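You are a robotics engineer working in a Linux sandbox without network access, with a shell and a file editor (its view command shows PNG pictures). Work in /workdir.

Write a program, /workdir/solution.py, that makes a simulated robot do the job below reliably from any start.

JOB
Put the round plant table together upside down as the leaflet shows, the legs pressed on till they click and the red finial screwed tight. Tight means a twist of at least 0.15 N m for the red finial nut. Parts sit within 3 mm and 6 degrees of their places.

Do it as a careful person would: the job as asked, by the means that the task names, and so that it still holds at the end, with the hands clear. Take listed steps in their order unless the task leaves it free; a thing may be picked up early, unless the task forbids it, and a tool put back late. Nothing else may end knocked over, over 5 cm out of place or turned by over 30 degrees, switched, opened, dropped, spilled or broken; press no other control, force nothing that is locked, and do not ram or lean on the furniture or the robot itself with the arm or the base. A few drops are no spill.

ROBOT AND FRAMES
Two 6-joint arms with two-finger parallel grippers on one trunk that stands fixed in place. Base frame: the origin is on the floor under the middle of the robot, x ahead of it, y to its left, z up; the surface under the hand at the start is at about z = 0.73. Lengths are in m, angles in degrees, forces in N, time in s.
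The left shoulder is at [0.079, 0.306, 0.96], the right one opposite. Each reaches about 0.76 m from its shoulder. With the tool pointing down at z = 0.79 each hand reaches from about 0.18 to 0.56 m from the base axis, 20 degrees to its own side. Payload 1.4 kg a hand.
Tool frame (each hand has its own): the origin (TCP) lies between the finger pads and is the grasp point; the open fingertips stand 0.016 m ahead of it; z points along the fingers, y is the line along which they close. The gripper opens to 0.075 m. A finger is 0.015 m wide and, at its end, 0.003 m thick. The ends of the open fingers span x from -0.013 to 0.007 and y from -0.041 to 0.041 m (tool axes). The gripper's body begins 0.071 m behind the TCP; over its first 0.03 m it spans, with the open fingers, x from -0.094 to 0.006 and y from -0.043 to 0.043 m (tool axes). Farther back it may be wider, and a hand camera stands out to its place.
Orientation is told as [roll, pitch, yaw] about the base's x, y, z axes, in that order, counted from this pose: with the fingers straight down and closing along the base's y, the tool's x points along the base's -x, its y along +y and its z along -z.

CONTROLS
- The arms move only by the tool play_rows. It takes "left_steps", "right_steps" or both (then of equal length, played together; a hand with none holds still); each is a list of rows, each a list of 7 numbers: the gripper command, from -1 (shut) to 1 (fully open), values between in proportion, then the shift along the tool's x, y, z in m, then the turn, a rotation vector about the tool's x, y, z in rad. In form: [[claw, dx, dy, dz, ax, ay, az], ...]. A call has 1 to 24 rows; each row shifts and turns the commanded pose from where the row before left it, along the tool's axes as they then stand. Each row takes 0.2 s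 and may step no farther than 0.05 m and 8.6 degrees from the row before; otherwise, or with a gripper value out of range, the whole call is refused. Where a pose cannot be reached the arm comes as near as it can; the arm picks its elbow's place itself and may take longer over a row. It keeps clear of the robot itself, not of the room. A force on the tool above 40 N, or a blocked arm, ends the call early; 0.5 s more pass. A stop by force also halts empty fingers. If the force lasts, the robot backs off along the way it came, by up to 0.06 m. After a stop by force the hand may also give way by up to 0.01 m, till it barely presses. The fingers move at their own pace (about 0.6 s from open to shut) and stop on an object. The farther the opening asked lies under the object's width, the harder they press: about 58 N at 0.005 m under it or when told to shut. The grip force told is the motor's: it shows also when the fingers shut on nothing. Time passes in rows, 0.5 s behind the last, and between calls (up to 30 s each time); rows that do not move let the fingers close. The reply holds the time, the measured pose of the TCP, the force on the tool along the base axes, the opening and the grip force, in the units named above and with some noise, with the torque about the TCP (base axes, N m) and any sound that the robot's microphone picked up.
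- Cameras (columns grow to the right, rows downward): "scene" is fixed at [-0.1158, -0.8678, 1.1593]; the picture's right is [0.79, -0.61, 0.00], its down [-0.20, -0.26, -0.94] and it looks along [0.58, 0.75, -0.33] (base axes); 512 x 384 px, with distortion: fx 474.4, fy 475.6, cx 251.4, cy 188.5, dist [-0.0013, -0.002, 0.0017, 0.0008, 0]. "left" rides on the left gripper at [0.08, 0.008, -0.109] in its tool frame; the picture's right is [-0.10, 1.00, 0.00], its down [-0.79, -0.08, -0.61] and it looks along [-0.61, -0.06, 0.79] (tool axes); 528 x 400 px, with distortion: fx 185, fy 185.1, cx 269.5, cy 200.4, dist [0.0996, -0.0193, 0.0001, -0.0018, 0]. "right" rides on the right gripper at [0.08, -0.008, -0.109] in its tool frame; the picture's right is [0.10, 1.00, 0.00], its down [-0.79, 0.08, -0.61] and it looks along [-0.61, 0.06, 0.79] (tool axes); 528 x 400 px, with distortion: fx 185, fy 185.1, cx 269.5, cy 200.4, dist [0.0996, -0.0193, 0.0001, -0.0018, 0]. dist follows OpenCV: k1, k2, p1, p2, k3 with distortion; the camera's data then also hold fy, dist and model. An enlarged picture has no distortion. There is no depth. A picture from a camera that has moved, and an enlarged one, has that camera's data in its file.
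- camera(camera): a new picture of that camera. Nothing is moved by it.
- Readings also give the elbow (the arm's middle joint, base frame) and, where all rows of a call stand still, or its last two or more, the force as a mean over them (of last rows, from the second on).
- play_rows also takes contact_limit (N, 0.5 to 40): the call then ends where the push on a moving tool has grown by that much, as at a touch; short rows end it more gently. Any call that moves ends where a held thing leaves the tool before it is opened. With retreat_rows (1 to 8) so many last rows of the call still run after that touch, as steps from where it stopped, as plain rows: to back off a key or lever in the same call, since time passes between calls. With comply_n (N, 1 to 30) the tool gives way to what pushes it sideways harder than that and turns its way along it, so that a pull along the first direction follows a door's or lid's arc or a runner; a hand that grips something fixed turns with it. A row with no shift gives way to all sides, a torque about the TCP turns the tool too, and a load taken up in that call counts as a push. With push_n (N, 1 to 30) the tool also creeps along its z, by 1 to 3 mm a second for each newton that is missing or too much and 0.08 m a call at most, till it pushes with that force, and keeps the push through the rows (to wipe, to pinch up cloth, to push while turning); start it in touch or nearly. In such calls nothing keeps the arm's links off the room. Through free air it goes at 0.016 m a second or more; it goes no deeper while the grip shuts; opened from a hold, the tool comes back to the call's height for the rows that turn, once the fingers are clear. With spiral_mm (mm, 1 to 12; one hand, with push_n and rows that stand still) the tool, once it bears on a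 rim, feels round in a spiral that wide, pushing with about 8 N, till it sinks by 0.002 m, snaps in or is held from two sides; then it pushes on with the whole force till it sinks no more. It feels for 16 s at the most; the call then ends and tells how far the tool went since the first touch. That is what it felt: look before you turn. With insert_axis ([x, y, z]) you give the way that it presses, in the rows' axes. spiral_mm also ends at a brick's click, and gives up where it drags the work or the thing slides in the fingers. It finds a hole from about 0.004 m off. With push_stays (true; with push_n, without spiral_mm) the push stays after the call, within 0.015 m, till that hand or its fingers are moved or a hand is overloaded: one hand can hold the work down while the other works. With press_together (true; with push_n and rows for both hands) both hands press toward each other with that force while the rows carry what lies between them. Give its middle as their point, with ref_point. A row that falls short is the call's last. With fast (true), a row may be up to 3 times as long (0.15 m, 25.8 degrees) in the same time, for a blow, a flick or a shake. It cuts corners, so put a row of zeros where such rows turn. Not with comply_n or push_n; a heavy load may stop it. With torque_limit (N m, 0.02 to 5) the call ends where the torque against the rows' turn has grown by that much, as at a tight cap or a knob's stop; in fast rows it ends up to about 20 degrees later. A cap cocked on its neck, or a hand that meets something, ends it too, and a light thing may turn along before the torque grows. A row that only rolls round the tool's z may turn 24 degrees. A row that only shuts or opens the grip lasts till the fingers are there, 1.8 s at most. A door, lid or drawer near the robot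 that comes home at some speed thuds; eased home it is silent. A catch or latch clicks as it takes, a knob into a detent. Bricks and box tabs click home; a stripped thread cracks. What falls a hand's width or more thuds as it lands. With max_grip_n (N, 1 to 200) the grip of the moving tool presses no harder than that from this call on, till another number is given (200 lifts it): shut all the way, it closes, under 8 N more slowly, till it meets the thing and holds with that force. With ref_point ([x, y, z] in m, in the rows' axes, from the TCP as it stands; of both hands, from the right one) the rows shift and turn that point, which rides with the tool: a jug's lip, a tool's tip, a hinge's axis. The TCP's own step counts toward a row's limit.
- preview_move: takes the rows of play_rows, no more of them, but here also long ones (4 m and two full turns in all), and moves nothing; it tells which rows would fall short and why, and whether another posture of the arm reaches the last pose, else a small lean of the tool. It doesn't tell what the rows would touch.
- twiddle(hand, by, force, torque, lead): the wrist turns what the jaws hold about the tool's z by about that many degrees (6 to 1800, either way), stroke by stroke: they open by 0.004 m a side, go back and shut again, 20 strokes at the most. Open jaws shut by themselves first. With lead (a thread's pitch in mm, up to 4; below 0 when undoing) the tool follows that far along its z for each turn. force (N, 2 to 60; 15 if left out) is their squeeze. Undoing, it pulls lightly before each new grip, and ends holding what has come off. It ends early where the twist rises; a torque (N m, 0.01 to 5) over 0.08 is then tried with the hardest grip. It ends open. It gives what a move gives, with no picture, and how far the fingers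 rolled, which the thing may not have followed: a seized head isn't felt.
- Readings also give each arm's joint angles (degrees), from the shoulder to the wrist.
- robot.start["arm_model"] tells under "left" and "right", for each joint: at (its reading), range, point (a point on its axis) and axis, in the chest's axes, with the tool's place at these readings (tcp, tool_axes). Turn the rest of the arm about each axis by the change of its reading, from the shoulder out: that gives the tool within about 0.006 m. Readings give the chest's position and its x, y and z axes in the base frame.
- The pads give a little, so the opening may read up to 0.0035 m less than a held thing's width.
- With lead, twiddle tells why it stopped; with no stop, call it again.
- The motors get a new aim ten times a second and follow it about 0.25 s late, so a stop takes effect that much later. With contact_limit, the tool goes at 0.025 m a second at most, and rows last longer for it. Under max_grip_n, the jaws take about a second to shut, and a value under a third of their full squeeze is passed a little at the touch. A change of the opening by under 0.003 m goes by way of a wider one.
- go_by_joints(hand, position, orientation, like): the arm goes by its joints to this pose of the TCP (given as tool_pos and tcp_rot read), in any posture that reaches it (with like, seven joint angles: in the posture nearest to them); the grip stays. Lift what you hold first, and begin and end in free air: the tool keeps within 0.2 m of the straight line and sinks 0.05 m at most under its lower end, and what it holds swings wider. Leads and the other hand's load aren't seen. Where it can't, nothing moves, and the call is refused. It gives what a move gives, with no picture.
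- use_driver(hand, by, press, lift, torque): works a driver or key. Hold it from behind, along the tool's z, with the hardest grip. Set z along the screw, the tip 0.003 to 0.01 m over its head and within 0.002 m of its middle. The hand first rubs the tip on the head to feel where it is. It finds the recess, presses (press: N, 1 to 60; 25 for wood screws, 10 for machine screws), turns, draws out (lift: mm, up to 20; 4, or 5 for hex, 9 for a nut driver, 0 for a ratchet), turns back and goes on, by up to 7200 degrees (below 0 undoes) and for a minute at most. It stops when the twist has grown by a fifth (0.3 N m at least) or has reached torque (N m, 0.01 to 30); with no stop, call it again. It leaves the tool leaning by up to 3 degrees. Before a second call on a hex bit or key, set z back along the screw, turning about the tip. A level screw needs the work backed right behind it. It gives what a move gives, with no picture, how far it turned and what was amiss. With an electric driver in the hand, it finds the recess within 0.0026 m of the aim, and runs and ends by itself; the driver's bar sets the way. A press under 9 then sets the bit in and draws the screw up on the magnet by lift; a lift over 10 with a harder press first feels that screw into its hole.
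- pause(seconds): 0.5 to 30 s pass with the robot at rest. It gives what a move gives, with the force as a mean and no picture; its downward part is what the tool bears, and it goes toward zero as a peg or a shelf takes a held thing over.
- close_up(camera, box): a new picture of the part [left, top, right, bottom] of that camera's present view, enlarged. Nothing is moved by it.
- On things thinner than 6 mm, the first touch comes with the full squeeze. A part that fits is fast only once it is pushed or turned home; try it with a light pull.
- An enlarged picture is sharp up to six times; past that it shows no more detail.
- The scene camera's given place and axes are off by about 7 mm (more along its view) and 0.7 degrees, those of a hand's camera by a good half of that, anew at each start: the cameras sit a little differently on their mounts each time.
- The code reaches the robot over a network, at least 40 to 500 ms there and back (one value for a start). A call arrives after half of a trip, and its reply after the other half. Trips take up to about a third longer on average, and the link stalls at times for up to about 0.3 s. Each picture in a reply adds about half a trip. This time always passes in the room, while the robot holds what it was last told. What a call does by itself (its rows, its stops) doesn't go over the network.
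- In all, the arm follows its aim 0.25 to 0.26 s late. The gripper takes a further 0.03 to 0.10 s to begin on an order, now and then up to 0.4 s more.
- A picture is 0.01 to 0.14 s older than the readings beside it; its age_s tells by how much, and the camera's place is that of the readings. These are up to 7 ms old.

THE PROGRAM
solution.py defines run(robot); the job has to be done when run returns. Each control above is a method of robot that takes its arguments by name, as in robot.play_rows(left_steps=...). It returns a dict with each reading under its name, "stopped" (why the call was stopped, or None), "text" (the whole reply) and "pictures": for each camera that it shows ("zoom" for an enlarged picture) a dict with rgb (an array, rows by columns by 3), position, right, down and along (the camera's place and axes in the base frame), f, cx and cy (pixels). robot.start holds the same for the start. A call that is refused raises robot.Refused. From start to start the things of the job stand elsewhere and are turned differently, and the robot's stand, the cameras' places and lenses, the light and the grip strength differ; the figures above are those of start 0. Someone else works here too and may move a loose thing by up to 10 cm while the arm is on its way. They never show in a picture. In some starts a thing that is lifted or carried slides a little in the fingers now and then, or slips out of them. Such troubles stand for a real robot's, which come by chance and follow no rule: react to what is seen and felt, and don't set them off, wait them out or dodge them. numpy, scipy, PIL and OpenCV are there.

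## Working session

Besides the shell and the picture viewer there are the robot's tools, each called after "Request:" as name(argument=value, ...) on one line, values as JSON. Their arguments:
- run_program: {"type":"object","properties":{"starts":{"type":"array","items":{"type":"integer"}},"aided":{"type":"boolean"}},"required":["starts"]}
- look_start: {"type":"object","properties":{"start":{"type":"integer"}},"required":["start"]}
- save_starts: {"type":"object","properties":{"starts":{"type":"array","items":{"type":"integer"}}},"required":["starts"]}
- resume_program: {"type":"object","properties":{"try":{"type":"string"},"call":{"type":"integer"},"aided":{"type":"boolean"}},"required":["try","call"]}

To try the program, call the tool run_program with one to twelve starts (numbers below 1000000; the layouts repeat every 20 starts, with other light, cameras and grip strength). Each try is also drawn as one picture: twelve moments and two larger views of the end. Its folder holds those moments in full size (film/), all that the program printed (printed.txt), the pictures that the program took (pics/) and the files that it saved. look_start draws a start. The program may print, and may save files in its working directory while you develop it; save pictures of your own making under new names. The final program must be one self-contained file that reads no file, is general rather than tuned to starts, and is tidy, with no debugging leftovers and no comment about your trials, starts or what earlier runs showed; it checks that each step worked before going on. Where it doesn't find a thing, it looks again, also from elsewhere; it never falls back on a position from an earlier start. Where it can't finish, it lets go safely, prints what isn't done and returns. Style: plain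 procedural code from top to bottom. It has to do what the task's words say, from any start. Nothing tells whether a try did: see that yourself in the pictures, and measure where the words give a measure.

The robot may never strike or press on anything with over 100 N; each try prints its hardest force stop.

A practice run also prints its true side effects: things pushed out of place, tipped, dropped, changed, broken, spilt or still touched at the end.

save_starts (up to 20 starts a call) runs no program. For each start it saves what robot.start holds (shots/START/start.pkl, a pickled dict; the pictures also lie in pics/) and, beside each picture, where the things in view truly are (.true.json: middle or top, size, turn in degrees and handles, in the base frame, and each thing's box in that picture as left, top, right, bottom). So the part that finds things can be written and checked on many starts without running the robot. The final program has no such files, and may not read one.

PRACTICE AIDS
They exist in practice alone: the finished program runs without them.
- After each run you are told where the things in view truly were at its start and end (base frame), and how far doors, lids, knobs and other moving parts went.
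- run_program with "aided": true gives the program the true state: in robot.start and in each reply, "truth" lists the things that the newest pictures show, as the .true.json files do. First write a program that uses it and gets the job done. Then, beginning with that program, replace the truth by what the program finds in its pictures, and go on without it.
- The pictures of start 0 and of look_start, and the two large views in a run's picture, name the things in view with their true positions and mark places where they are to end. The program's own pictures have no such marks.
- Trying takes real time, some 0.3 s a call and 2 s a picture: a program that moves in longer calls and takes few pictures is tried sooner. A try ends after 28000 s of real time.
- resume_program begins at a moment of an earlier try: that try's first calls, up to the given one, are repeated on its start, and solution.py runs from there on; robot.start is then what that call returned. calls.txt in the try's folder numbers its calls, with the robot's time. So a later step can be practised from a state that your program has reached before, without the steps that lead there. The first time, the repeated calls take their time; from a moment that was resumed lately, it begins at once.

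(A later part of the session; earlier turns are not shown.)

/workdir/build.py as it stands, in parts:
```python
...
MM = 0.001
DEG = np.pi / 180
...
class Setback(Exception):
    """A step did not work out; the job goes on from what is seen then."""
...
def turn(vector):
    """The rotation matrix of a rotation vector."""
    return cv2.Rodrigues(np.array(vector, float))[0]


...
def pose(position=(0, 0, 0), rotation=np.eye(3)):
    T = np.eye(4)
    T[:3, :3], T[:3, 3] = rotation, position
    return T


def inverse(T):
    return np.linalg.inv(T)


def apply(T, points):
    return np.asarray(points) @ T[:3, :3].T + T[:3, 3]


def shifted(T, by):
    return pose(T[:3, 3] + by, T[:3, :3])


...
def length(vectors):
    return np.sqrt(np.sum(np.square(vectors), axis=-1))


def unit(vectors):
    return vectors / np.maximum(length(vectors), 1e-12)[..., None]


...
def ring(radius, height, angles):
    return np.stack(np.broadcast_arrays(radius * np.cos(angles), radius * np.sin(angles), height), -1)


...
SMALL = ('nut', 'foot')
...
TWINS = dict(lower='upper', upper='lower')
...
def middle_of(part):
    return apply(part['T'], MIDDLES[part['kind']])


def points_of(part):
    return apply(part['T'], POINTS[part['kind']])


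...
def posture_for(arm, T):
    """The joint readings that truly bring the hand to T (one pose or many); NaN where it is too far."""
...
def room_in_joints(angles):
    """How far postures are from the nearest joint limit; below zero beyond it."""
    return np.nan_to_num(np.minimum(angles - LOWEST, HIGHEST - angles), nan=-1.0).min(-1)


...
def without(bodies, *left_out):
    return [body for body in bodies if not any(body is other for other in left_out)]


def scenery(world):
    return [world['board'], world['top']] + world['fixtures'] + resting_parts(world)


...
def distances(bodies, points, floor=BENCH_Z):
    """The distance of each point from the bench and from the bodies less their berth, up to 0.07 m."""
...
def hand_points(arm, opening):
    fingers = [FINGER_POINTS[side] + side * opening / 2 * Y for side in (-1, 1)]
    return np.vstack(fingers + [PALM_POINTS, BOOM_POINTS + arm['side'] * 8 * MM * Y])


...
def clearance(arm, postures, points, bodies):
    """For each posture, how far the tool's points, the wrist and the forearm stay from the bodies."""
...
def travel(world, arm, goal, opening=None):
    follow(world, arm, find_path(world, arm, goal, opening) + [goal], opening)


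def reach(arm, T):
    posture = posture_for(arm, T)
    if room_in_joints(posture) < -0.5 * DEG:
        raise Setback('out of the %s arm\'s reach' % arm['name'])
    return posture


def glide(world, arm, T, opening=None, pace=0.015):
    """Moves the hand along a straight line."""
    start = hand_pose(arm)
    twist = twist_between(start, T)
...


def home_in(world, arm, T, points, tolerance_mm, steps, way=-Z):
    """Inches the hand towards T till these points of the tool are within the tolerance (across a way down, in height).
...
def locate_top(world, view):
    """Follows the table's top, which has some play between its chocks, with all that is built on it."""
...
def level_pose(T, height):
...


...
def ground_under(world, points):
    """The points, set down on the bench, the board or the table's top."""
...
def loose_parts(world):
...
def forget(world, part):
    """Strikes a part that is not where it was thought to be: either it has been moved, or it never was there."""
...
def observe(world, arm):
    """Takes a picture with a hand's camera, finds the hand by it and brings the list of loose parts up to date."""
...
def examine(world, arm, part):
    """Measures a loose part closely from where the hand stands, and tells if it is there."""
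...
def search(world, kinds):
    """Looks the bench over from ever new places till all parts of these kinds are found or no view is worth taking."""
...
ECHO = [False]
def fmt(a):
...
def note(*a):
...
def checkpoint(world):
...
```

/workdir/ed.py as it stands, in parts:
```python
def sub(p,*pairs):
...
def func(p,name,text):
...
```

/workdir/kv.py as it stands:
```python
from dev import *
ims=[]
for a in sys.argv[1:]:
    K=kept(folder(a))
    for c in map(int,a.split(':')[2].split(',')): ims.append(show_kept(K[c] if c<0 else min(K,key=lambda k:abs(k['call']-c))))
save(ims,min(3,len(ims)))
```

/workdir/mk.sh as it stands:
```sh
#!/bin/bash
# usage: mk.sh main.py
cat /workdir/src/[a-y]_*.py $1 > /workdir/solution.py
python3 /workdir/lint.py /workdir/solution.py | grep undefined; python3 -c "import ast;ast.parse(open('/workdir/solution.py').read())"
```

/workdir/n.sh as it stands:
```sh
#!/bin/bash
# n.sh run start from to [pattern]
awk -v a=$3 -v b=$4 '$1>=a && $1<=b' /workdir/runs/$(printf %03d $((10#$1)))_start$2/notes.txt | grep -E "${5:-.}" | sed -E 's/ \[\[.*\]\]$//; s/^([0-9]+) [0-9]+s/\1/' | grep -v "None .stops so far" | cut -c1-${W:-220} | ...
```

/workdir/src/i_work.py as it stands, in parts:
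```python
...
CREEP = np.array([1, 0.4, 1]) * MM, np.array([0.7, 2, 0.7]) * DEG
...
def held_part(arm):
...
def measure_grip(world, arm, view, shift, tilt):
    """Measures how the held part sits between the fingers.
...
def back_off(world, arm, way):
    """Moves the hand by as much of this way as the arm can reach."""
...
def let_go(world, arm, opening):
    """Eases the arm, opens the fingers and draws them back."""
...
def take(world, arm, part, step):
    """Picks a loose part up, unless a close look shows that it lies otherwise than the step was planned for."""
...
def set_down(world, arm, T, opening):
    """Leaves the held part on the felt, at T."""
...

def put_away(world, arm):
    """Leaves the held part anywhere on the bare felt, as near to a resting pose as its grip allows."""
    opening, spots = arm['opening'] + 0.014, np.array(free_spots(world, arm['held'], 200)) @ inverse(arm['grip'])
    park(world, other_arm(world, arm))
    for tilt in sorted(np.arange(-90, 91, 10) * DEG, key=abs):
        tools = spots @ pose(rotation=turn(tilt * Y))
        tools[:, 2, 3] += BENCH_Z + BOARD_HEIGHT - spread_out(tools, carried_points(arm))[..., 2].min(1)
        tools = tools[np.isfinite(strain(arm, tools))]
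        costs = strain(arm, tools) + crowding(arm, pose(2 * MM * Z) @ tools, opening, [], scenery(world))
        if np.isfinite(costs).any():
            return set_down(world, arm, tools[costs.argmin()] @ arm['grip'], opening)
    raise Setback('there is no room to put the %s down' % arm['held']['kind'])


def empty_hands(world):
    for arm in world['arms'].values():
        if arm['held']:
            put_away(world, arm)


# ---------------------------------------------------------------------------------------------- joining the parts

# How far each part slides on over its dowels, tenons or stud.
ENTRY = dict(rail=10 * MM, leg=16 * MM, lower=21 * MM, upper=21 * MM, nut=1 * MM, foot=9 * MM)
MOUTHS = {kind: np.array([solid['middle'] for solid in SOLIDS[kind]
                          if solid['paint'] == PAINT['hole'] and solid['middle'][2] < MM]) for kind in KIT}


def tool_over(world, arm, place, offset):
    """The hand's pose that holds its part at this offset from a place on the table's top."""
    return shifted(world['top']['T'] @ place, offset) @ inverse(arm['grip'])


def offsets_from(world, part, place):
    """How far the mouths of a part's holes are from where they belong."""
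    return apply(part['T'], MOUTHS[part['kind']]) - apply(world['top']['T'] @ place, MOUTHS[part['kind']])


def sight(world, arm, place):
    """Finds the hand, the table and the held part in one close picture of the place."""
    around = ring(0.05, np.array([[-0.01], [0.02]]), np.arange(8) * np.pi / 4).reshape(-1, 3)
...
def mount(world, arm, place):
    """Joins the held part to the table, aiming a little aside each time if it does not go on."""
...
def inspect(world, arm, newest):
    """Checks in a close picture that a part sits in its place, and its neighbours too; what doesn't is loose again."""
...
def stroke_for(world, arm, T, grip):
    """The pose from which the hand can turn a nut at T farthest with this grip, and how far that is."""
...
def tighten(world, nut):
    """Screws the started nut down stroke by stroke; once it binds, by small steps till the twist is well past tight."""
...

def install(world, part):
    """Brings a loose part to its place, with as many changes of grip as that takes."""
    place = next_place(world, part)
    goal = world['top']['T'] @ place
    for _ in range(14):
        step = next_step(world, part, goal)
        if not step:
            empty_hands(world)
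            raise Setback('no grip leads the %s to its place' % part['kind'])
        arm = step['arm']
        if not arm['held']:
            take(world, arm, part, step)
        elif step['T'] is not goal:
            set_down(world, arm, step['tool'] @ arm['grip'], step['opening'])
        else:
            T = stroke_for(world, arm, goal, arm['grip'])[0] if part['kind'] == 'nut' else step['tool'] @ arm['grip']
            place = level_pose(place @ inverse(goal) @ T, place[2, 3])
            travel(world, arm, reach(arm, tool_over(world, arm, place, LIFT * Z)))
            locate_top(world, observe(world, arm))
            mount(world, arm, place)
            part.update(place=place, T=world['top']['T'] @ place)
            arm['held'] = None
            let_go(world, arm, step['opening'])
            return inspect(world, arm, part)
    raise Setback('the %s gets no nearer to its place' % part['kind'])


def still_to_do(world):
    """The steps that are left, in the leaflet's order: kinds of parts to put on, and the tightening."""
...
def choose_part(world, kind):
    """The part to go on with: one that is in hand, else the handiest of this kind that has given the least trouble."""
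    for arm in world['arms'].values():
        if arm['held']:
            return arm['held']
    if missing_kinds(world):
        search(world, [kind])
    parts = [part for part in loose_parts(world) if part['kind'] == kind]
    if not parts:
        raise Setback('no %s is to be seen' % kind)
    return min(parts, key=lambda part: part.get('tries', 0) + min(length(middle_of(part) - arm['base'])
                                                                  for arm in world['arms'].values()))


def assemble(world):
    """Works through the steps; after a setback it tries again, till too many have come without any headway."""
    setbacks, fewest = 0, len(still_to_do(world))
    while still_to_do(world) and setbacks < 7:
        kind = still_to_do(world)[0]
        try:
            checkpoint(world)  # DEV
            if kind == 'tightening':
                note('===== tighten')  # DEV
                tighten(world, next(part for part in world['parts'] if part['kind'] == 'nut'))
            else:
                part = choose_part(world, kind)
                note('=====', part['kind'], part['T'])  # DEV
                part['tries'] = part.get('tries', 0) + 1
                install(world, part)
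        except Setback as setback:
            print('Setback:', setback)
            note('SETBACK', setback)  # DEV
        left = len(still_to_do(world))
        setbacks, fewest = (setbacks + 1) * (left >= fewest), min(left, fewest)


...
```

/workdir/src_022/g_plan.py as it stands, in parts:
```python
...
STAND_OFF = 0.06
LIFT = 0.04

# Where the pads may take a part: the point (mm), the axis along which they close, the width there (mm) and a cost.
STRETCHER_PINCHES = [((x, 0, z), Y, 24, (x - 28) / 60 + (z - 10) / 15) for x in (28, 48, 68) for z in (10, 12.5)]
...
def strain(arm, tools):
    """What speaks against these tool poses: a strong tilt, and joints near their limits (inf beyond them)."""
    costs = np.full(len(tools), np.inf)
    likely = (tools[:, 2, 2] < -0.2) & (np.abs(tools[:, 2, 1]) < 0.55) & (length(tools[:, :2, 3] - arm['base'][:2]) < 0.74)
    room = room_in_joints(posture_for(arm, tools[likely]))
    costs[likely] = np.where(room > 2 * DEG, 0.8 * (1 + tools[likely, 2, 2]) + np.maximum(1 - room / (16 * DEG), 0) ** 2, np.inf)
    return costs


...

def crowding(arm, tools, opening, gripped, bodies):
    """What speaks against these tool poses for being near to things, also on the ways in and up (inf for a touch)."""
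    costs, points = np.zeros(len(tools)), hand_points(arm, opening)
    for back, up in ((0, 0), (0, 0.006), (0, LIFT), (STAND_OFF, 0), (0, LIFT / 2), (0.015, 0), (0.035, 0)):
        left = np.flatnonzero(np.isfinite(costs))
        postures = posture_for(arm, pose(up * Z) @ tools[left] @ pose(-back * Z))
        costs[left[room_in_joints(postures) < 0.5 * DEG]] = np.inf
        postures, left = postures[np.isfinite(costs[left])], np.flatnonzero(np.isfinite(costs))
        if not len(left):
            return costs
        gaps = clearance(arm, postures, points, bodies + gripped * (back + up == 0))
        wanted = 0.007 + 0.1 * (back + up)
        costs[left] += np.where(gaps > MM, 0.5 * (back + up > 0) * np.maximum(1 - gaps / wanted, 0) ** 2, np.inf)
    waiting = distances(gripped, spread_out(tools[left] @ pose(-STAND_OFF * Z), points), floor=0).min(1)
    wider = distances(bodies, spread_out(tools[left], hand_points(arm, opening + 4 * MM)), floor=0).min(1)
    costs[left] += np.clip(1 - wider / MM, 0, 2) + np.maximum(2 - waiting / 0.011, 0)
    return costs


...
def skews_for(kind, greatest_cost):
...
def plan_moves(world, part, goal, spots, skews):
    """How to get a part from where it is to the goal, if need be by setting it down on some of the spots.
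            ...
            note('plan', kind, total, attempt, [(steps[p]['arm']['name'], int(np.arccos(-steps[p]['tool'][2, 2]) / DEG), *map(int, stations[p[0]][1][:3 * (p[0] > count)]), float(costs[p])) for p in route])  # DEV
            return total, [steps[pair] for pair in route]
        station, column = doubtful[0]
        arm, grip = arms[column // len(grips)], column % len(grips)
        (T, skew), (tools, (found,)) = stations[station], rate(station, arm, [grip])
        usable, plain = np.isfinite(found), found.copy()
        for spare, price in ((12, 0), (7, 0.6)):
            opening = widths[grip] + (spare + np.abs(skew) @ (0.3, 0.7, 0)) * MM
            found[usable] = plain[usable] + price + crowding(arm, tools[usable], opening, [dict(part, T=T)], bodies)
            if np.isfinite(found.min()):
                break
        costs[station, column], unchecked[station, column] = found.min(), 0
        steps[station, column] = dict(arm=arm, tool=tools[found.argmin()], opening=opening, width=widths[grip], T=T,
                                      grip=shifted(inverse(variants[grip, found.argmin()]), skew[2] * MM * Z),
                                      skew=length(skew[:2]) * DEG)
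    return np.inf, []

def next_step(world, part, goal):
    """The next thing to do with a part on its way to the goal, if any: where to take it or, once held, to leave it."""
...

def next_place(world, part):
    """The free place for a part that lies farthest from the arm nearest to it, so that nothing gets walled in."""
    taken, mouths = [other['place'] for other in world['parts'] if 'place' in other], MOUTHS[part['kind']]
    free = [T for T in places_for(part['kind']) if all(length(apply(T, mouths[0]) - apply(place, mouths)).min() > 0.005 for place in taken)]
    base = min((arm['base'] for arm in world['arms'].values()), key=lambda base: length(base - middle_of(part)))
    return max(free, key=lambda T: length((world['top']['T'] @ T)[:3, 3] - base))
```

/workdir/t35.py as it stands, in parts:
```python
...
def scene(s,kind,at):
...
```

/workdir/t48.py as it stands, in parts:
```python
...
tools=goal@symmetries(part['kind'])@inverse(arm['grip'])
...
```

```bash
cd /workdir && export OMP_NUM_THREADS=1; python3 - <<'EOF'
from ed import *
sub('g_plan.py',('''def crowding(arm, tools, opening, gripped, bodies):
    """What speaks against these tool poses for being near to things, also on the ways in and up (inf for a touch)."""''',
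'''def crowding(arm, tools, opening, gripped, bodies, strict=True):
    """What speaks against these tool poses for being near to things, also on the ways in and up (inf for a touch).

    A grip that is already taken is not judged strictly: the fingers may graze, and their way out may be short.
    """'''),
('''        left = np.flatnonzero(np.isfinite(costs))
        postures = posture_for(arm, pose(up * Z) @ tools[left] @ pose(-back * Z))
        costs[left[room_in_joints(postures) < 0.5 * DEG]] = np.inf''','''        left, back = np.flatnonzero(np.isfinite(costs)), back * (1 if strict else 0.4)
        postures = posture_for(arm, pose(up * Z) @ tools[left] @ pose(-back * Z))
        costs[left[room_in_joints(postures) < (1 if strict else -0.3) * DEG]] = np.inf'''),
("np.where(gaps > MM, 0.5 *","np.where(gaps > (1 if strict else -0.7) * MM, 0.5 *"),
("crowding(arm, tools[usable], opening, [dict(part, T=T)], bodies)","crowding(arm, tools[usable], opening, [dict(part, T=T)], bodies,\n                                                             strict=not holder or grip > 0)"))
EOF
python3 t48.py 023:86 597 608 | grep -E "plan|True|False"; python3 t48.py 023:92 285 293 | grep -E "plan|True|False"; python3 tab.py 17; cat t39.py t35.py; ls runs | grep -E "start(17|37|57|77)"; grep -E "leaflet" runs/*start{17,77}/notes.txt
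```

```text
0 0s plan foot 1.4 1 [[left 22 1.4]]
True
0 0s plan upper 1.09 1 [[right 15 1.09]]
True
== 17 [-0.446   1.8256  1.5099]
  nut: (631,760,748;-174) | top: (406,410,755;-102) | hole: (253,172,753;-102) | stud: (325,184,756;78) | leg: (563,739,817;-102) (550,679,817;-102) (537,618,817;-102) (524,557,817;-102) | rail: (566,109,745;-28) (282,175,754;84) (226,247,754;-83) (453,240,754;166) | foot: (353,586,749;-18) (229,483,740;-92) (300,631,749;-125) (243,365,749;-133)
from t35 import *
w,p=scene(17,'nut',(0,0));arm=w['arms']['left'];B=without(scenery(w),p)
h=np.arctan2(*(middle_of(p)-arm['base'])[1::-1]);print(length((middle_of(p)-arm['base'])[:2]));HIGHEST[1]=116*DEG
for lim in (-62,-72):
 LOWEST[2]=lim*DEG
 for lean in (0,-15,15,-30,30,-45,45,-60,60):
  I=list(itertools.product(range(45,84,2),(10,13,15,17,19,22),range(0,20,2)))
  T0=np.array([pose(z*MM*Z,turn(h*Z)@turn((180-tilt)*DEG*Y)@turn(lean*DEG*Z))@pose(-PINCH-back*MM*Z) for tilt,z,back in I])
  for d in range(-20,60,2):
    P=dict(p,T=shifted(p['T'],-d*MM*ring(1,0.,h)));T=pose(P['T'][:3,3])@T0
    q=posture_for(arm,T);ok=np.flatnonzero(room_in_joints(q)>0)
    if not len(ok): continue
    a=purchase(P,T[ok],np.full(len(ok),.025))*(clearance(arm,q[ok],hand_points(arm,.034),B)>MM)
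    if a.max()>4: print(lim,lean,d,a.max(),I[ok[a.argmax()]],q[ok[a.argmax()]]/DEG);break
from dev import *
W=pickle.load(open('W.pkl','rb'))
def scene(s,kind,at):
    w=W[s];w['unknown']=[];w['tried']=[];w['board']['solids']=SOLIDS['board'];w.setdefault('random',np.random.default_rng(0));w['parts']=true_bodies(truths(s),w)
    for p in w['parts']:
        p['T'][2,3]+=ground_under(w,middle_of(p))[2]-points_of(p)[:,2].min() if p['kind'] not in TWINS else 0
    P=min([p for p in w['parts'] if p['kind']==kind],key=lambda p:length(middle_of(p)[:2]-at))
    for k in KIT:
        if k==kind: break
        for p in w['parts']:
            if p['kind']==k: pl=next_place(w,p);p.update(T=w['top']['T']@pl,place=pl)
    return w,P
if __name__=='__main__':
  for a in ((5,'rail',(.68,-.33)),(5,'foot',(.67,.02)),(17,'nut',(0,0))):
    w,p=scene(*a);T,op=touches_on(p);B=without(scenery(w),p);print(a,len(T),fmt(w['fixtures'][1]['T']))
    for arm in w['arms'].values():
        q=posture_for(arm,T);ok=room_in_joints(q)>0
        for t,qq in list(zip(T[ok],q[ok]))[:400]:
            g=[]
            for back, up in ((0, 0), (0, LIFT), (STAND_OFF, 0)):
                q2=posture_for(arm,pose(up*Z)@t@pose(-back*Z))[None]
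                g+=[room_in_joints(q2)[0]/DEG,clearance(arm,q2,hand_points(arm,op),B)[0]/MM]
            if ok.sum()<20 or g[1]>0 and np.random.rand()<12/ok.sum()*3: print(' ',arm['name'],fmt(t),qq/DEG//1,np.round(g))
009_start17
022_start77
runs/009_start17/notes.txt:2 0s leaflet <221.9 18.1 1.9 yaw 10.6 tilt 0.3> 0.83 1
runs/022_start77/notes.txt:2 0s leaflet <223.6 18.4 3.6 yaw 10.4 tilt 0.2> 0.801 1
```

View /workdir/shots/17/pics/000_scene.png

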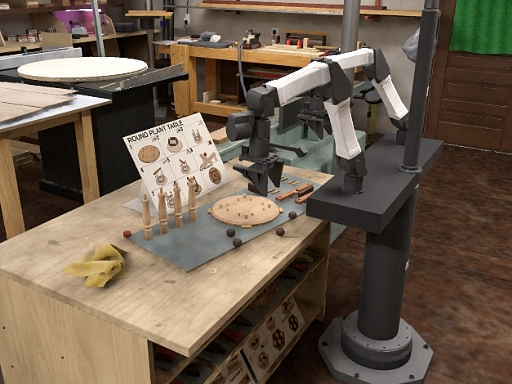

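```bash
cd /workdir && export OMP_NUM_THREADS=1; python3 - <<'EOF'
from ed import *
sub('g_plan.py',("arm['base'][:2]) < 0.74)","arm['base'][:2]) < 0.77)"),
('''def next_place(world, part):''','''def way_to_arm(world, part):
    """The level way from a part to the base of the nearer arm."""
    return min(((arm['base'] - middle_of(part)) * [1, 1, 0] for arm in world['arms'].values()), key=length)


def next_place(world, part):'''),
("""    base = min((arm['base'] for arm in world['arms'].values()), key=lambda base: length(base - middle_of(part)))
""","""    base = middle_of(part) + way_to_arm(world, part)
"""))
func('i_work.py','install','''def install(world, part):
    """Brings a loose part to its place and joins it to the table."""
    place = next_place(world, part)
    goal = world['top']['T'] @ place
    arm, T, opening = get_hold_of(world, part, goal)
    if part['kind'] == 'nut':
        T = stroke_for(world, arm, goal, arm['grip'])[0]
    place = level_pose(place @ inverse(goal) @ T, place[2, 3])
    travel(world, arm, reach(arm, tool_over(world, arm, place, LIFT * Z)))
    locate_top(world, observe(world, arm))
    mount(world, arm, place)
    part.update(place=place, T=world['top']['T'] @ place)
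    arm['held'] = None
    let_go(world, arm, opening)
    inspect(world, arm, part)
''')
sub('i_work.py',('''            put_away(world, arm)

''','''            put_away(world, arm)


def get_hold_of(world, part, goal):
    """Gets a loose part into a hand that can take it to the goal, with as many changes of grip as that takes.

    Tells the arm, the pose that the part will have there, and how far the fingers may open there.
    """
    for _ in range(14):
        step = next_step(world, part, goal)
        if not step:
            empty_hands(world)
            raise Setback('no grip leads the %s to its place' % part['kind'])
        arm = step['arm']
        if not arm['held']:
            take(world, arm, part, step)
        elif step['T'] is not goal:
            set_down(world, arm, step['tool'] @ arm['grip'], step['opening'])
        else:
            return arm, step['tool'] @ arm['grip'], step['opening']
    raise Setback('the %s gets no nearer to its place' % part['kind'])


def rake_in(world, stretcher, part):
    """Draws a small part that lies too far off for the fingers nearer, with the end of a stretcher."""
    spot, inward = ground_under(world, middle_of(part)), way_to_arm(world, part)
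    halo = spot + ring(np.array([[8], [16], [24]]) * MM, 4 * MM, np.arange(18) * 20 * DEG).reshape(-1, 1, 3)

    def worth(stroke):
        swept = distances(without(scenery(world), part, stretcher), halo + np.linspace(0.2, 1, 9)[:, None] * stroke)
        return stroke @ unit(inward) - 0.004 * np.sum(swept < 0)

    stroke = max((turn(angle * DEG * Z) @ unit(inward) * far for angle in range(-20, 21, 10)
                  for far in (0.04, 0.065, 0.09)), key=worth)
    down = unit(-0.16 * Z - unit(stroke) * (length(inward) - GRIP_RANGE))
    across = unit(np.cross(Z, stroke))
    edge = pose(spot - 0.024 * unit(stroke) + 6 * MM * Z, np.column_stack([down, across, np.cross(down, across)]))
    arm, T, _ = get_hold_of(world, stretcher, edge @ pose((-99 * MM, 0, -12 * MM)))
    travel(world, arm, reach(arm, shifted(T, LIFT * Z) @ inverse(arm['grip'])))
    measure_grip(world, arm, observe(world, arm), *CREEP)
    if examine(world, arm, part):
        tool = shifted(T, (middle_of(part) - spot) * [1, 1, 0]) @ inverse(arm['grip'])
        tip = apply(arm['grip'] @ inverse(T), edge[:3, 3])
        for offset in [0.018 * Z, *np.outer((0, 0.15, 0.4, 0.7, 1), stroke)]:
            glide(world, arm, shifted(tool, offset), pace=0.005)
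            home_in(world, arm, shifted(tool, offset), [tip], (5, 3), 3)
        back_off(world, arm, LIFT * Z)
    forget(world, part)
    search(world, [part['kind']])

'''),
('''    return min(parts, key=lambda part: part.get('tries', 0) + min(length(middle_of(part) - arm['base'])
                                                                  for arm in world['arms'].values()))''',
'''    return min(parts, key=lambda part: part.get('tries', 0) + length(way_to_arm(world, part)))


def advance(world, kind):
    """One go at the next step. While there is a stretcher left to rake with, parts out of reach are seen to first."""
    if kind == 'tightening':
        note('===== tighten')  # DEV
        return tighten(world, next(part for part in world['parts'] if part['kind'] == 'nut'))
    part = choose_part(world, kind)
    note('=====', part['kind'], part['T'])  # DEV
    part['tries'] = part.get('tries', 0) + 1
    far = [other for other in loose_parts(world)
           if other['kind'] in SMALL and length(way_to_arm(world, other)) > GRIP_RANGE]
    if far and part['kind'] in TWINS and part['tries'] <= 2:
        return rake_in(world, part, far[0])
    return install(world, part)'''),
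('''        kind = still_to_do(world)[0]
        try:
            checkpoint(world)  # DEV
            if kind == 'tightening':
                note('===== tighten')  # DEV
                tighten(world, next(part for part in world['parts'] if part['kind'] == 'nut'))
            else:
                part = choose_part(world, kind)
                note('=====', part['kind'], part['T'])  # DEV
                part['tries'] = part.get('tries', 0) + 1
                install(world, part)
        except Setback as setback:''','''        try:
            checkpoint(world)  # DEV
            advance(world, still_to_do(world)[0])
        except (Setback, world['robot'].Refused) as setback:'''))
sub('g_plan.py',("LIFT = 0.04\n","LIFT = 0.04\nGRIP_RANGE = 0.69\n"))
EOF
cat > t49.py <<'EOF'
from t35 import *
import dev
ECHO[0]=True
w,p=scene(17,'lower',(0,0));nut=[q for q in w['parts'] if q['kind']=='nut'][0]
def fake(world,part,goal):
    print('goal',fmt(goal),fmt(apply(goal,[.099,0,.012])),fmt(middle_of(nut)))
    tot,steps=plan_moves(world,part,goal,[],skews_for('lower',1.7));s=steps[-1];arm=s['arm']
    arm.update(held=part,grip=s['grip'],opening=.023,angles=posture_for(arm,shifted(steps[0]['tool'],LIFT*Z)));print(fmt(inverse(s['grip'])))
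    return arm,s['tool']@arm['grip'],s['opening']
def go(world,arm,postures,opening=None,pace=0):
    arm['angles']=postures[-1];P=points_of(held_part(arm));print(len(postures),arm['angles']/DEG,fmt(P[P[:,2].argmin()]),clearance(arm,arm['angles'][None],hand_points(arm,.023),scenery(world))/MM)
dev.get_hold_of=fake;dev.follow=go;dev.measure_grip=dev.observe=dev.search=lambda *a:None;dev.examine=lambda *a:True;dev.home_in=lambda *a:0
rake_in(w,p,nut)
EOF
python3 t49.py; cat rs.sh; ls runs/022_start77/world*; grep "=====" runs/022_start77/notes.txt | sed -n 8,12p
```

```text
goal <638.9 766.3 843.6 yaw 48.7 tilt 105.4> (648.7 777.4 745.0) (632.8 759.3 748.0)
0 0s plan lower 3.16 2 [[left 37 1.17] [left 67 2]]
<-31.9 0.0 18.4 yaw -0.0 tilt 142.5>
#!/bin/bash
# rs.sh folder call [number of steps to do]
echo $1 $2 > /workdir/resume.txt
sed "s/^    assemble(world)/    n = len(still_to_do(world)) - ${3:-99}; full = still_to_do; globals()['still_to_do'] = lambda w: full(w)[:len(full(w)) - n] if n > 0 else full(w)\n    assemble(world)/" m11.py > /tmp/m.py; ./mk.sh /tmp/m.py
runs/022_start77/world_103.pkl
runs/022_start77/world_128.pkl
runs/022_start77/world_156.pkl
runs/022_start77/world_184.pkl
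runs/022_start77/world_209.pkl
runs/022_start77/world_234.pkl
runs/022_start77/world_256.pkl
runs/022_start77/world_26.pkl
runs/022_start77/world_279.pkl
runs/022_start77/world_51.pkl
runs/022_start77/world_77.pkl
209 276s ===== leg <568.6 738.2 740.3 yaw -12.1 tilt 0.3>
234 310s ===== lower <328.8 181.6 746.0 yaw 77.8 tilt 0.5>
256 343s ===== upper <256.0 168.8 747.2 yaw 77.9 tilt 0.4>
279 375s ===== nut <644.2 761.5 731.2 yaw 0.1 tilt 1.1>
279 375s ===== nut <644.2 761.5 731.2 yaw 0.1 tilt 1.1>Traceback (most recent call last):
  File "/workdir/t49.py", line 13, in <module>
    rake_in(w,p,nut)
    ~~~~~~~^^^^^^^^^
  File "/workdir/build.py", line 1944, in rake_in
    travel(world, arm, reach(arm, shifted(T, LIFT * Z) @ inverse(arm['grip'])))
    ~~~~~~^^^^^^^^^^^^^^^^^^^^^^^^^^^^^^^^^^^^^^^^^^^^^^^^^^^^^^^^^^^^^^^^^^^^^
  File "/workdir/build.py", line 818, in travel
    follow(world, arm, find_path(world, arm, goal, opening) + [goal], opening)
                       ~~~~~~~~~^^^^^^^^^^^^^^^^^^^^^^^^^^^
  File "/workdir/build.py", line 746, in find_path
    raise Setback('no clear way for the %s arm' % arm['name'])
dev.Setback: no clear way for the left arm
```

```bash
cd /workdir && export OMP_NUM_THREADS=1; sed -i 's/^rake_in(w,p,nut)/fp=dev.find_path\ndef dbg(world,arm,goal,opening):\n    Q=between(arm["angles"],goal,0.05);print(Q[[0,-1]]\/DEG,clearance(arm,Q,carried_points(arm),obstacles(world,arm))\/MM);return fp(world,arm,goal,opening)\ndev.find_path=dbg\nrake_in(w,p,nut)/' t49.py; python3 t49.py 2>&1 | head -8
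```

```text
goal <638.9 766.3 843.6 yaw 48.7 tilt 105.4> (648.7 777.4 745.0) (632.8 759.3 748.0)
0 0s plan lower 3.16 2 [[left 37 1.17] [left 67 2]]
<-31.9 0.0 18.4 yaw -0.0 tilt 142.5>
[[-51.14  45.02  11.33  60.15  29.42  46.32]
 [ 35.65  67.11 -48.97   3.83  12.42  -3.48]] [-60.29 -66.37 -66.02 -54.99 -52.38 -46.97 -37.9  -47.06 -53.6  -57.27 -57.88 -55.26 -49.29 -39.88 -27.01 -10.69   7.94  22.53  32.  ]
Traceback (most recent call last):
  File "/workdir/t49.py", line 17, in <module>
    rake_in(w,p,nut)
```

```bash
cd /workdir && cat m11.py; ./rs.sh runs/022_start77 234 3; tail -22 solution.py | head -5; sed -n 230,237p runs/022_start77/calls.txt | cut -c1-100
```

```text
def job(robot):
    import glob
    f, call = open('/workdir/resume.txt').read().split()
    world = restore(robot, '/workdir/runs/%s/world_%s.pkl' % (f, call))
    if 'left_tcp_rot' in robot.start: take_reply(world, robot.start)
    for part in world['parts']:
        if part['kind'] == 'leg' and 'place' in part: part['clicked'] = True
    assemble(world)
    print('not done', still_to_do(world))

def run(robot):
    dev_run(job, robot)
    v = dict(view, rgb=cv2.imencode('.png', view['rgb'].astype(np.uint8))[1]); v.pop('maps', None)
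    KEPT.append(dict(tag=tag, call=CLOCK[1], view=v, scenery=[dict(b) for b in scenery(world)], gains=dict(world['gains']), **more))
def checkpoint(world):
    pickle.dump(dict(world, robot=None, lenses={k: dict(v, rgb=None) for k, v in world['lenses'].items()}, views=[]), open('world_%d.pkl' % CLOCK[1], 'wb'))
def restore(robot, path):
230 304.9 s play_rows
231 306.2 s play_rows
232 307.2 s play_rows
233 309.7 s play_rows
234 309.9 s close_up
235 317.3 s play_rows
236 318.2 s play_rows
237 318.4 s camera
```

```bash
cd /workdir && ./rs.sh 022_start77 234 3; cat resume.txt
```

```text
022_start77 234
```

Request:
resume_program(try="022_start77", call=234, aided=true)

```text
start 77: the program ran to its end; ended at 529 s after 149 calls; force stops 0; side effects: none; picture: runs/024_start77/film.png
truly, at the start (base frame, m): walnut apron rail middle [0.566, 0.109, 0.745], turned -28.0 degrees; walnut bun foot middle [0.353, 0.586, 0.749], turned -18.0 degrees; walnut apron rail middle [0.282, 0.175, 0.754], turned 84.0 degrees; walnut bun foot middle [0.229, 0.483, 0.74], turned -92.0 degrees; walnut apron rail middle [0.226, 0.247, 0.754], turned -83.0 degrees; walnut bun foot middle [0.3, 0.631, 0.749], turned -125.0 degrees; walnut apron rail middle [0.453, 0.24, 0.754], turned 166.0 degrees; walnut bun foot middle [0.243, 0.365, 0.749], turned -133.0 degrees; stretcher with the stud middle [0.325, 0.184, 0.756], turned 78.0 degrees; stretcher with the middle hole middle [0.253, 0.172, 0.753], turned -102.0 degrees; turned table leg middle [0.563, 0.739, 0.817], turned -102.0 degrees; turned table leg middle [0.55, 0.679, 0.817], turned -102.0 degrees; turned table leg middle [0.537, 0.618, 0.817], turned -102.0 degrees; turned table leg middle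 [0.524, 0.557, 0.817], turned -102.0 degrees; red finial nut middle [0.631, 0.76, 0.748], turned -174.0 degrees; round plant table top middle [0.406, 0.41, 0.755], turned -102.0 degrees
truly, at the end (base frame, m): walnut apron rail middle [0.346, 0.422, 0.77], turned 78.0 degrees; walnut bun foot middle [0.353, 0.586, 0.749], turned -18.0 degrees; walnut apron rail middle [0.418, 0.468, 0.77], turned -12.0 degrees; walnut bun foot middle [0.229, 0.483, 0.74], turned -92.0 degrees; walnut apron rail middle [0.464, 0.397, 0.77], turned 78.0 degrees; walnut bun foot middle [0.3, 0.631, 0.749], turned -125.0 degrees; walnut apron rail middle [0.393, 0.351, 0.77], turned 168.0 degrees; walnut bun foot middle [0.243, 0.365, 0.749], turned -133.0 degrees; stretcher with the stud middle [0.404, 0.41, 0.9], turned 33.0 degrees; stretcher with the middle hole middle [0.405, 0.41, 0.896], turned 123.0 degrees; turned table leg middle [0.334, 0.363, 0.833], turned -100.0 degrees; turned table leg middle [0.359, 0.481, 0.833], turned -102.0 degrees; turned table leg middle [0.451, 0.338, 0.833], turned -102.0 degrees; turned table leg middle [0.476, 0.456, 0.833], turned -102.0 degrees; red finial nut middle [0.621, 0.748, 0.748], turned -158.0 degrees; round plant table top middle [0.405, 0.41, 0.755], turned -102.0 degrees
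Setback: no grip leads the nut to its place
Setback: no grip leads the nut to its place
Setback: no grip leads the nut to its place
Setback: no grip leads the nut to its place
Setback: no grip leads the nut to its place
Setback: no grip leads the nut to its place
Setback: no grip leads the nut to its place
not done ['nut']
calls 149 pics 57 real 426 cpu 81 MB 173
```

```bash
cd /workdir && export OMP_NUM_THREADS=1; W=190 H=50 ./n.sh 024 77 0 70 '====|plan|grip \[|examine|home|search|forget|find.*True'; python3 t19.py 024:77 10 34 nut | grep centre | cut -c1-70 | uniq -f1; python3 t19.py 024:77 10 34 lower | grep centre | cut -c1-120;python3 kv.py 024:77:11,12,40
```

```text
0 ===== lower <328.8 181.6 746.0 yaw 77.8 tilt 0.5>
0 plan lower 3.27 2
4 examine lower <328.8 181.6 746.0 yaw 77.8 tilt 0.5> -> lower <328.1 181.1 747.1 yaw 77.7 tilt 0.5> True 0.907 184 0.927 0 1 2 [2.17 1.5 1.6 1.53]
5   home 0 (-0.2 -2.4 2.3) 0.574
6   home 0 (1.0 -1.6 1.2) 1.01
7   home 1 (-0.8 0.6 -0.9) 0.673
10 grip [-0.3 -0.1 1.6|-0.21 1.18 0.45] 0.893 [1.67] 144 23
10 plan lower 2.12 1
13 grip [0.4 0.0 -0.4|0.32 -1.93 -0.40] 0.81 [1.32 1.29 0.741 1.02 0.548 1.01] 109 23
14 examine nut <644.2 761.5 731.2 yaw 0.1 tilt 1.1> -> nut <638.8 762.2 736.1 yaw 2.3 tilt 36.0> False 0 0 0 0 0.0303 0 [0 0 0 0]
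14 forget nut <644.2 761.5 731.2 yaw 0.1 tilt 1.1> True
17 find nut <649.1 744.3 730.0 yaw 0.0 tilt 0.1> True 0.924 8.32 0.467 0 0.909 0
20 examine nut <649.1 744.3 730.0 yaw 0.0 tilt 0.1> -> nut <625.7 745.2 739.1 yaw -0.6 tilt 0.2> True 0.926 49.1 0.966 0 1 0 [-0.103 -0.103 -0.0464 1.28 1.28 1.28 1.28 1.28 1.28 1.28 1.28 1.
20 search []
20 ===== lower <328.1 181.1 747.1 yaw 77.7 tilt 0.5>
20 plan lower 4.35 3
23 grip [-0.7 -0.1 3.3|0.05 0.45 0.06] 0.889 [1.65] 145 23
24   home 0 (1.1 1.9 4.2) 2.55
25   home 1 (-0.4 -1.1 -2.0) 1.26
26   home 2 (0.7 -0.0 -0.1) 0.456
30 plan lower 3.17 2
33 examine lower <424.5 627.2 740.1 yaw -33.5 tilt 0.6> -> lower <424.2 627.3 739.2 yaw -33.5 tilt 0.6> True 0.905 177 0.919 0 1 2 [2.17 1.5 1.58 1.52]
34   home 0 (-2.0 2.9 4.6) 1.21
35   home 1 (0.0 1.2 3.4) 1.2
36   home 2 (-0.2 0.3 1.5) 0.475
37   home 0 (-0.2 -0.0 2.2) 1.24
38   home 1 (0.6 -0.0 0.3) 0.322
41 grip [-0.6 -0.1 0.8|0.19 1.68 0.43] 0.905 [1.57] 134 23
41 plan lower 2.11 1
43 grip [0.0 -0.0 -0.1|0.04 -0.58 -0.10] 0.829 [1.27 1.25 0.776 1.17 0.51 1.19] 95.3 23
44 examine nut <625.7 745.2 739.1 yaw -0.6 tilt 0.2> -> nut <625.6 745.2 739.0 yaw -0.6 tilt 0.0> False 0 0 0 0 0.0303 0 [0.04 0.04 0.04 0.04]
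44 forget nut <625.7 745.2 739.1 yaw -0.6 tilt 0.2> True
47 find nut <629.5 743.8 739.0 yaw -0.0 tilt 0.2> True 0.921 12 0.179 0 1 0
50 examine nut <629.5 743.8 739.0 yaw -0.0 tilt 0.2> -> nut <625.5 746.0 738.7 yaw -0.1 tilt 0.2> True 0.926 55.5 0.967 0 1 0 [1.28 0.736]
50 search []
50 ===== lower <424.2 627.3 739.2 yaw -33.5 tilt 0.6>
50 plan lower 3.15 3
53 grip [-0.0 0.0 0.4|0.34 0.65 0.15] 0.872 [1.59] 129 23
54   home 0 (-1.8 -2.2 -1.0) 1.99
55   home 1 (-0.5 -0.4 -0.6) 0.537
59 plan lower 2 2
63 examine lower <404.2 680.9 739.5 yaw 113.0 tilt 0.8> -> lower <404.3 681.0 739.3 yaw 112.9 tilt 0.2> True 0.903 210 0.863 0 1 2 [2.15 1.47 1.56 1.48]
64   home 0 (-1.1 -1.7 0.2) 1.28
65   home 1 (-1.0 -0.4 0.2) 0.669
66   home 0 (-1.3 0.4 -1.3) 0.931
69 grip [-0.9 -0.1 -0.1|0.37 -0.39 0.22] 0.903 [1.62] 182 23
69 plan lower 1 1
    10 {'centre': [0.631, 0.76, 0.748], 'yaw': -174.0, 'tilt': 0, 'foo
    19 {'centre': [0.621, 0.748, 0.748], 'yaw': -158.0, 'tilt': 0, 'fo
    10 {'centre': [0.326, 0.183, 0.797], 'yaw': 79.0, 'tilt': 0, 'foot_top_z': [0.787, 0.807]}
    13 {'centre': [0.637, 0.761, 0.875], 'yaw': 58.0, 'tilt': 110, 'foot_top_z': [0.779, 0.971]}
    14 {'centre': [0.637, 0.761, 0.875], 'yaw': 58.0, 'tilt': 110, 'foot_top_z': [0.779, 0.971]}
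    15 {'centre': [0.637, 0.761, 0.875], 'yaw': 58.0, 'tilt': 110, 'foot_top_z': [0.779, 0.971]}
    16 {'centre': [0.637, 0.761, 0.875], 'yaw': 58.0, 'tilt': 110, 'foot_top_z': [0.779, 0.971]}
    17 {'centre': [0.637, 0.761, 0.875], 'yaw': 58.0, 'tilt': 110, 'foot_top_z': [0.779, 0.971]}
    19 {'centre': [0.355, 0.614, 0.918], 'yaw': -37.0, 'tilt': 25, 'foot_top_z': [0.883, 0.953]}
    20 {'centre': [0.355, 0.614, 0.918], 'yaw': -37.0, 'tilt': 25, 'foot_top_z': [0.883, 0.953]}
    22 {'centre': [0.421, 0.628, 0.776], 'yaw': -33.0, 'tilt': 0, 'foot_top_z': [0.767, 0.786]}
    23 {'centre': [0.421, 0.628, 0.776], 'yaw': -33.0, 'tilt': 0, 'foot_top_z': [0.767, 0.786]}
    32 {'centre': [0.42, 0.63, 0.748], 'yaw': -33.0, 'tilt': 0, 'foot_top_z': [0.739, 0.758]}
    33 {'centre': [0.42, 0.63, 0.748], 'yaw': -33.0, 'tilt': 0, 'foot_top_z': [0.739, 0.758]}
```

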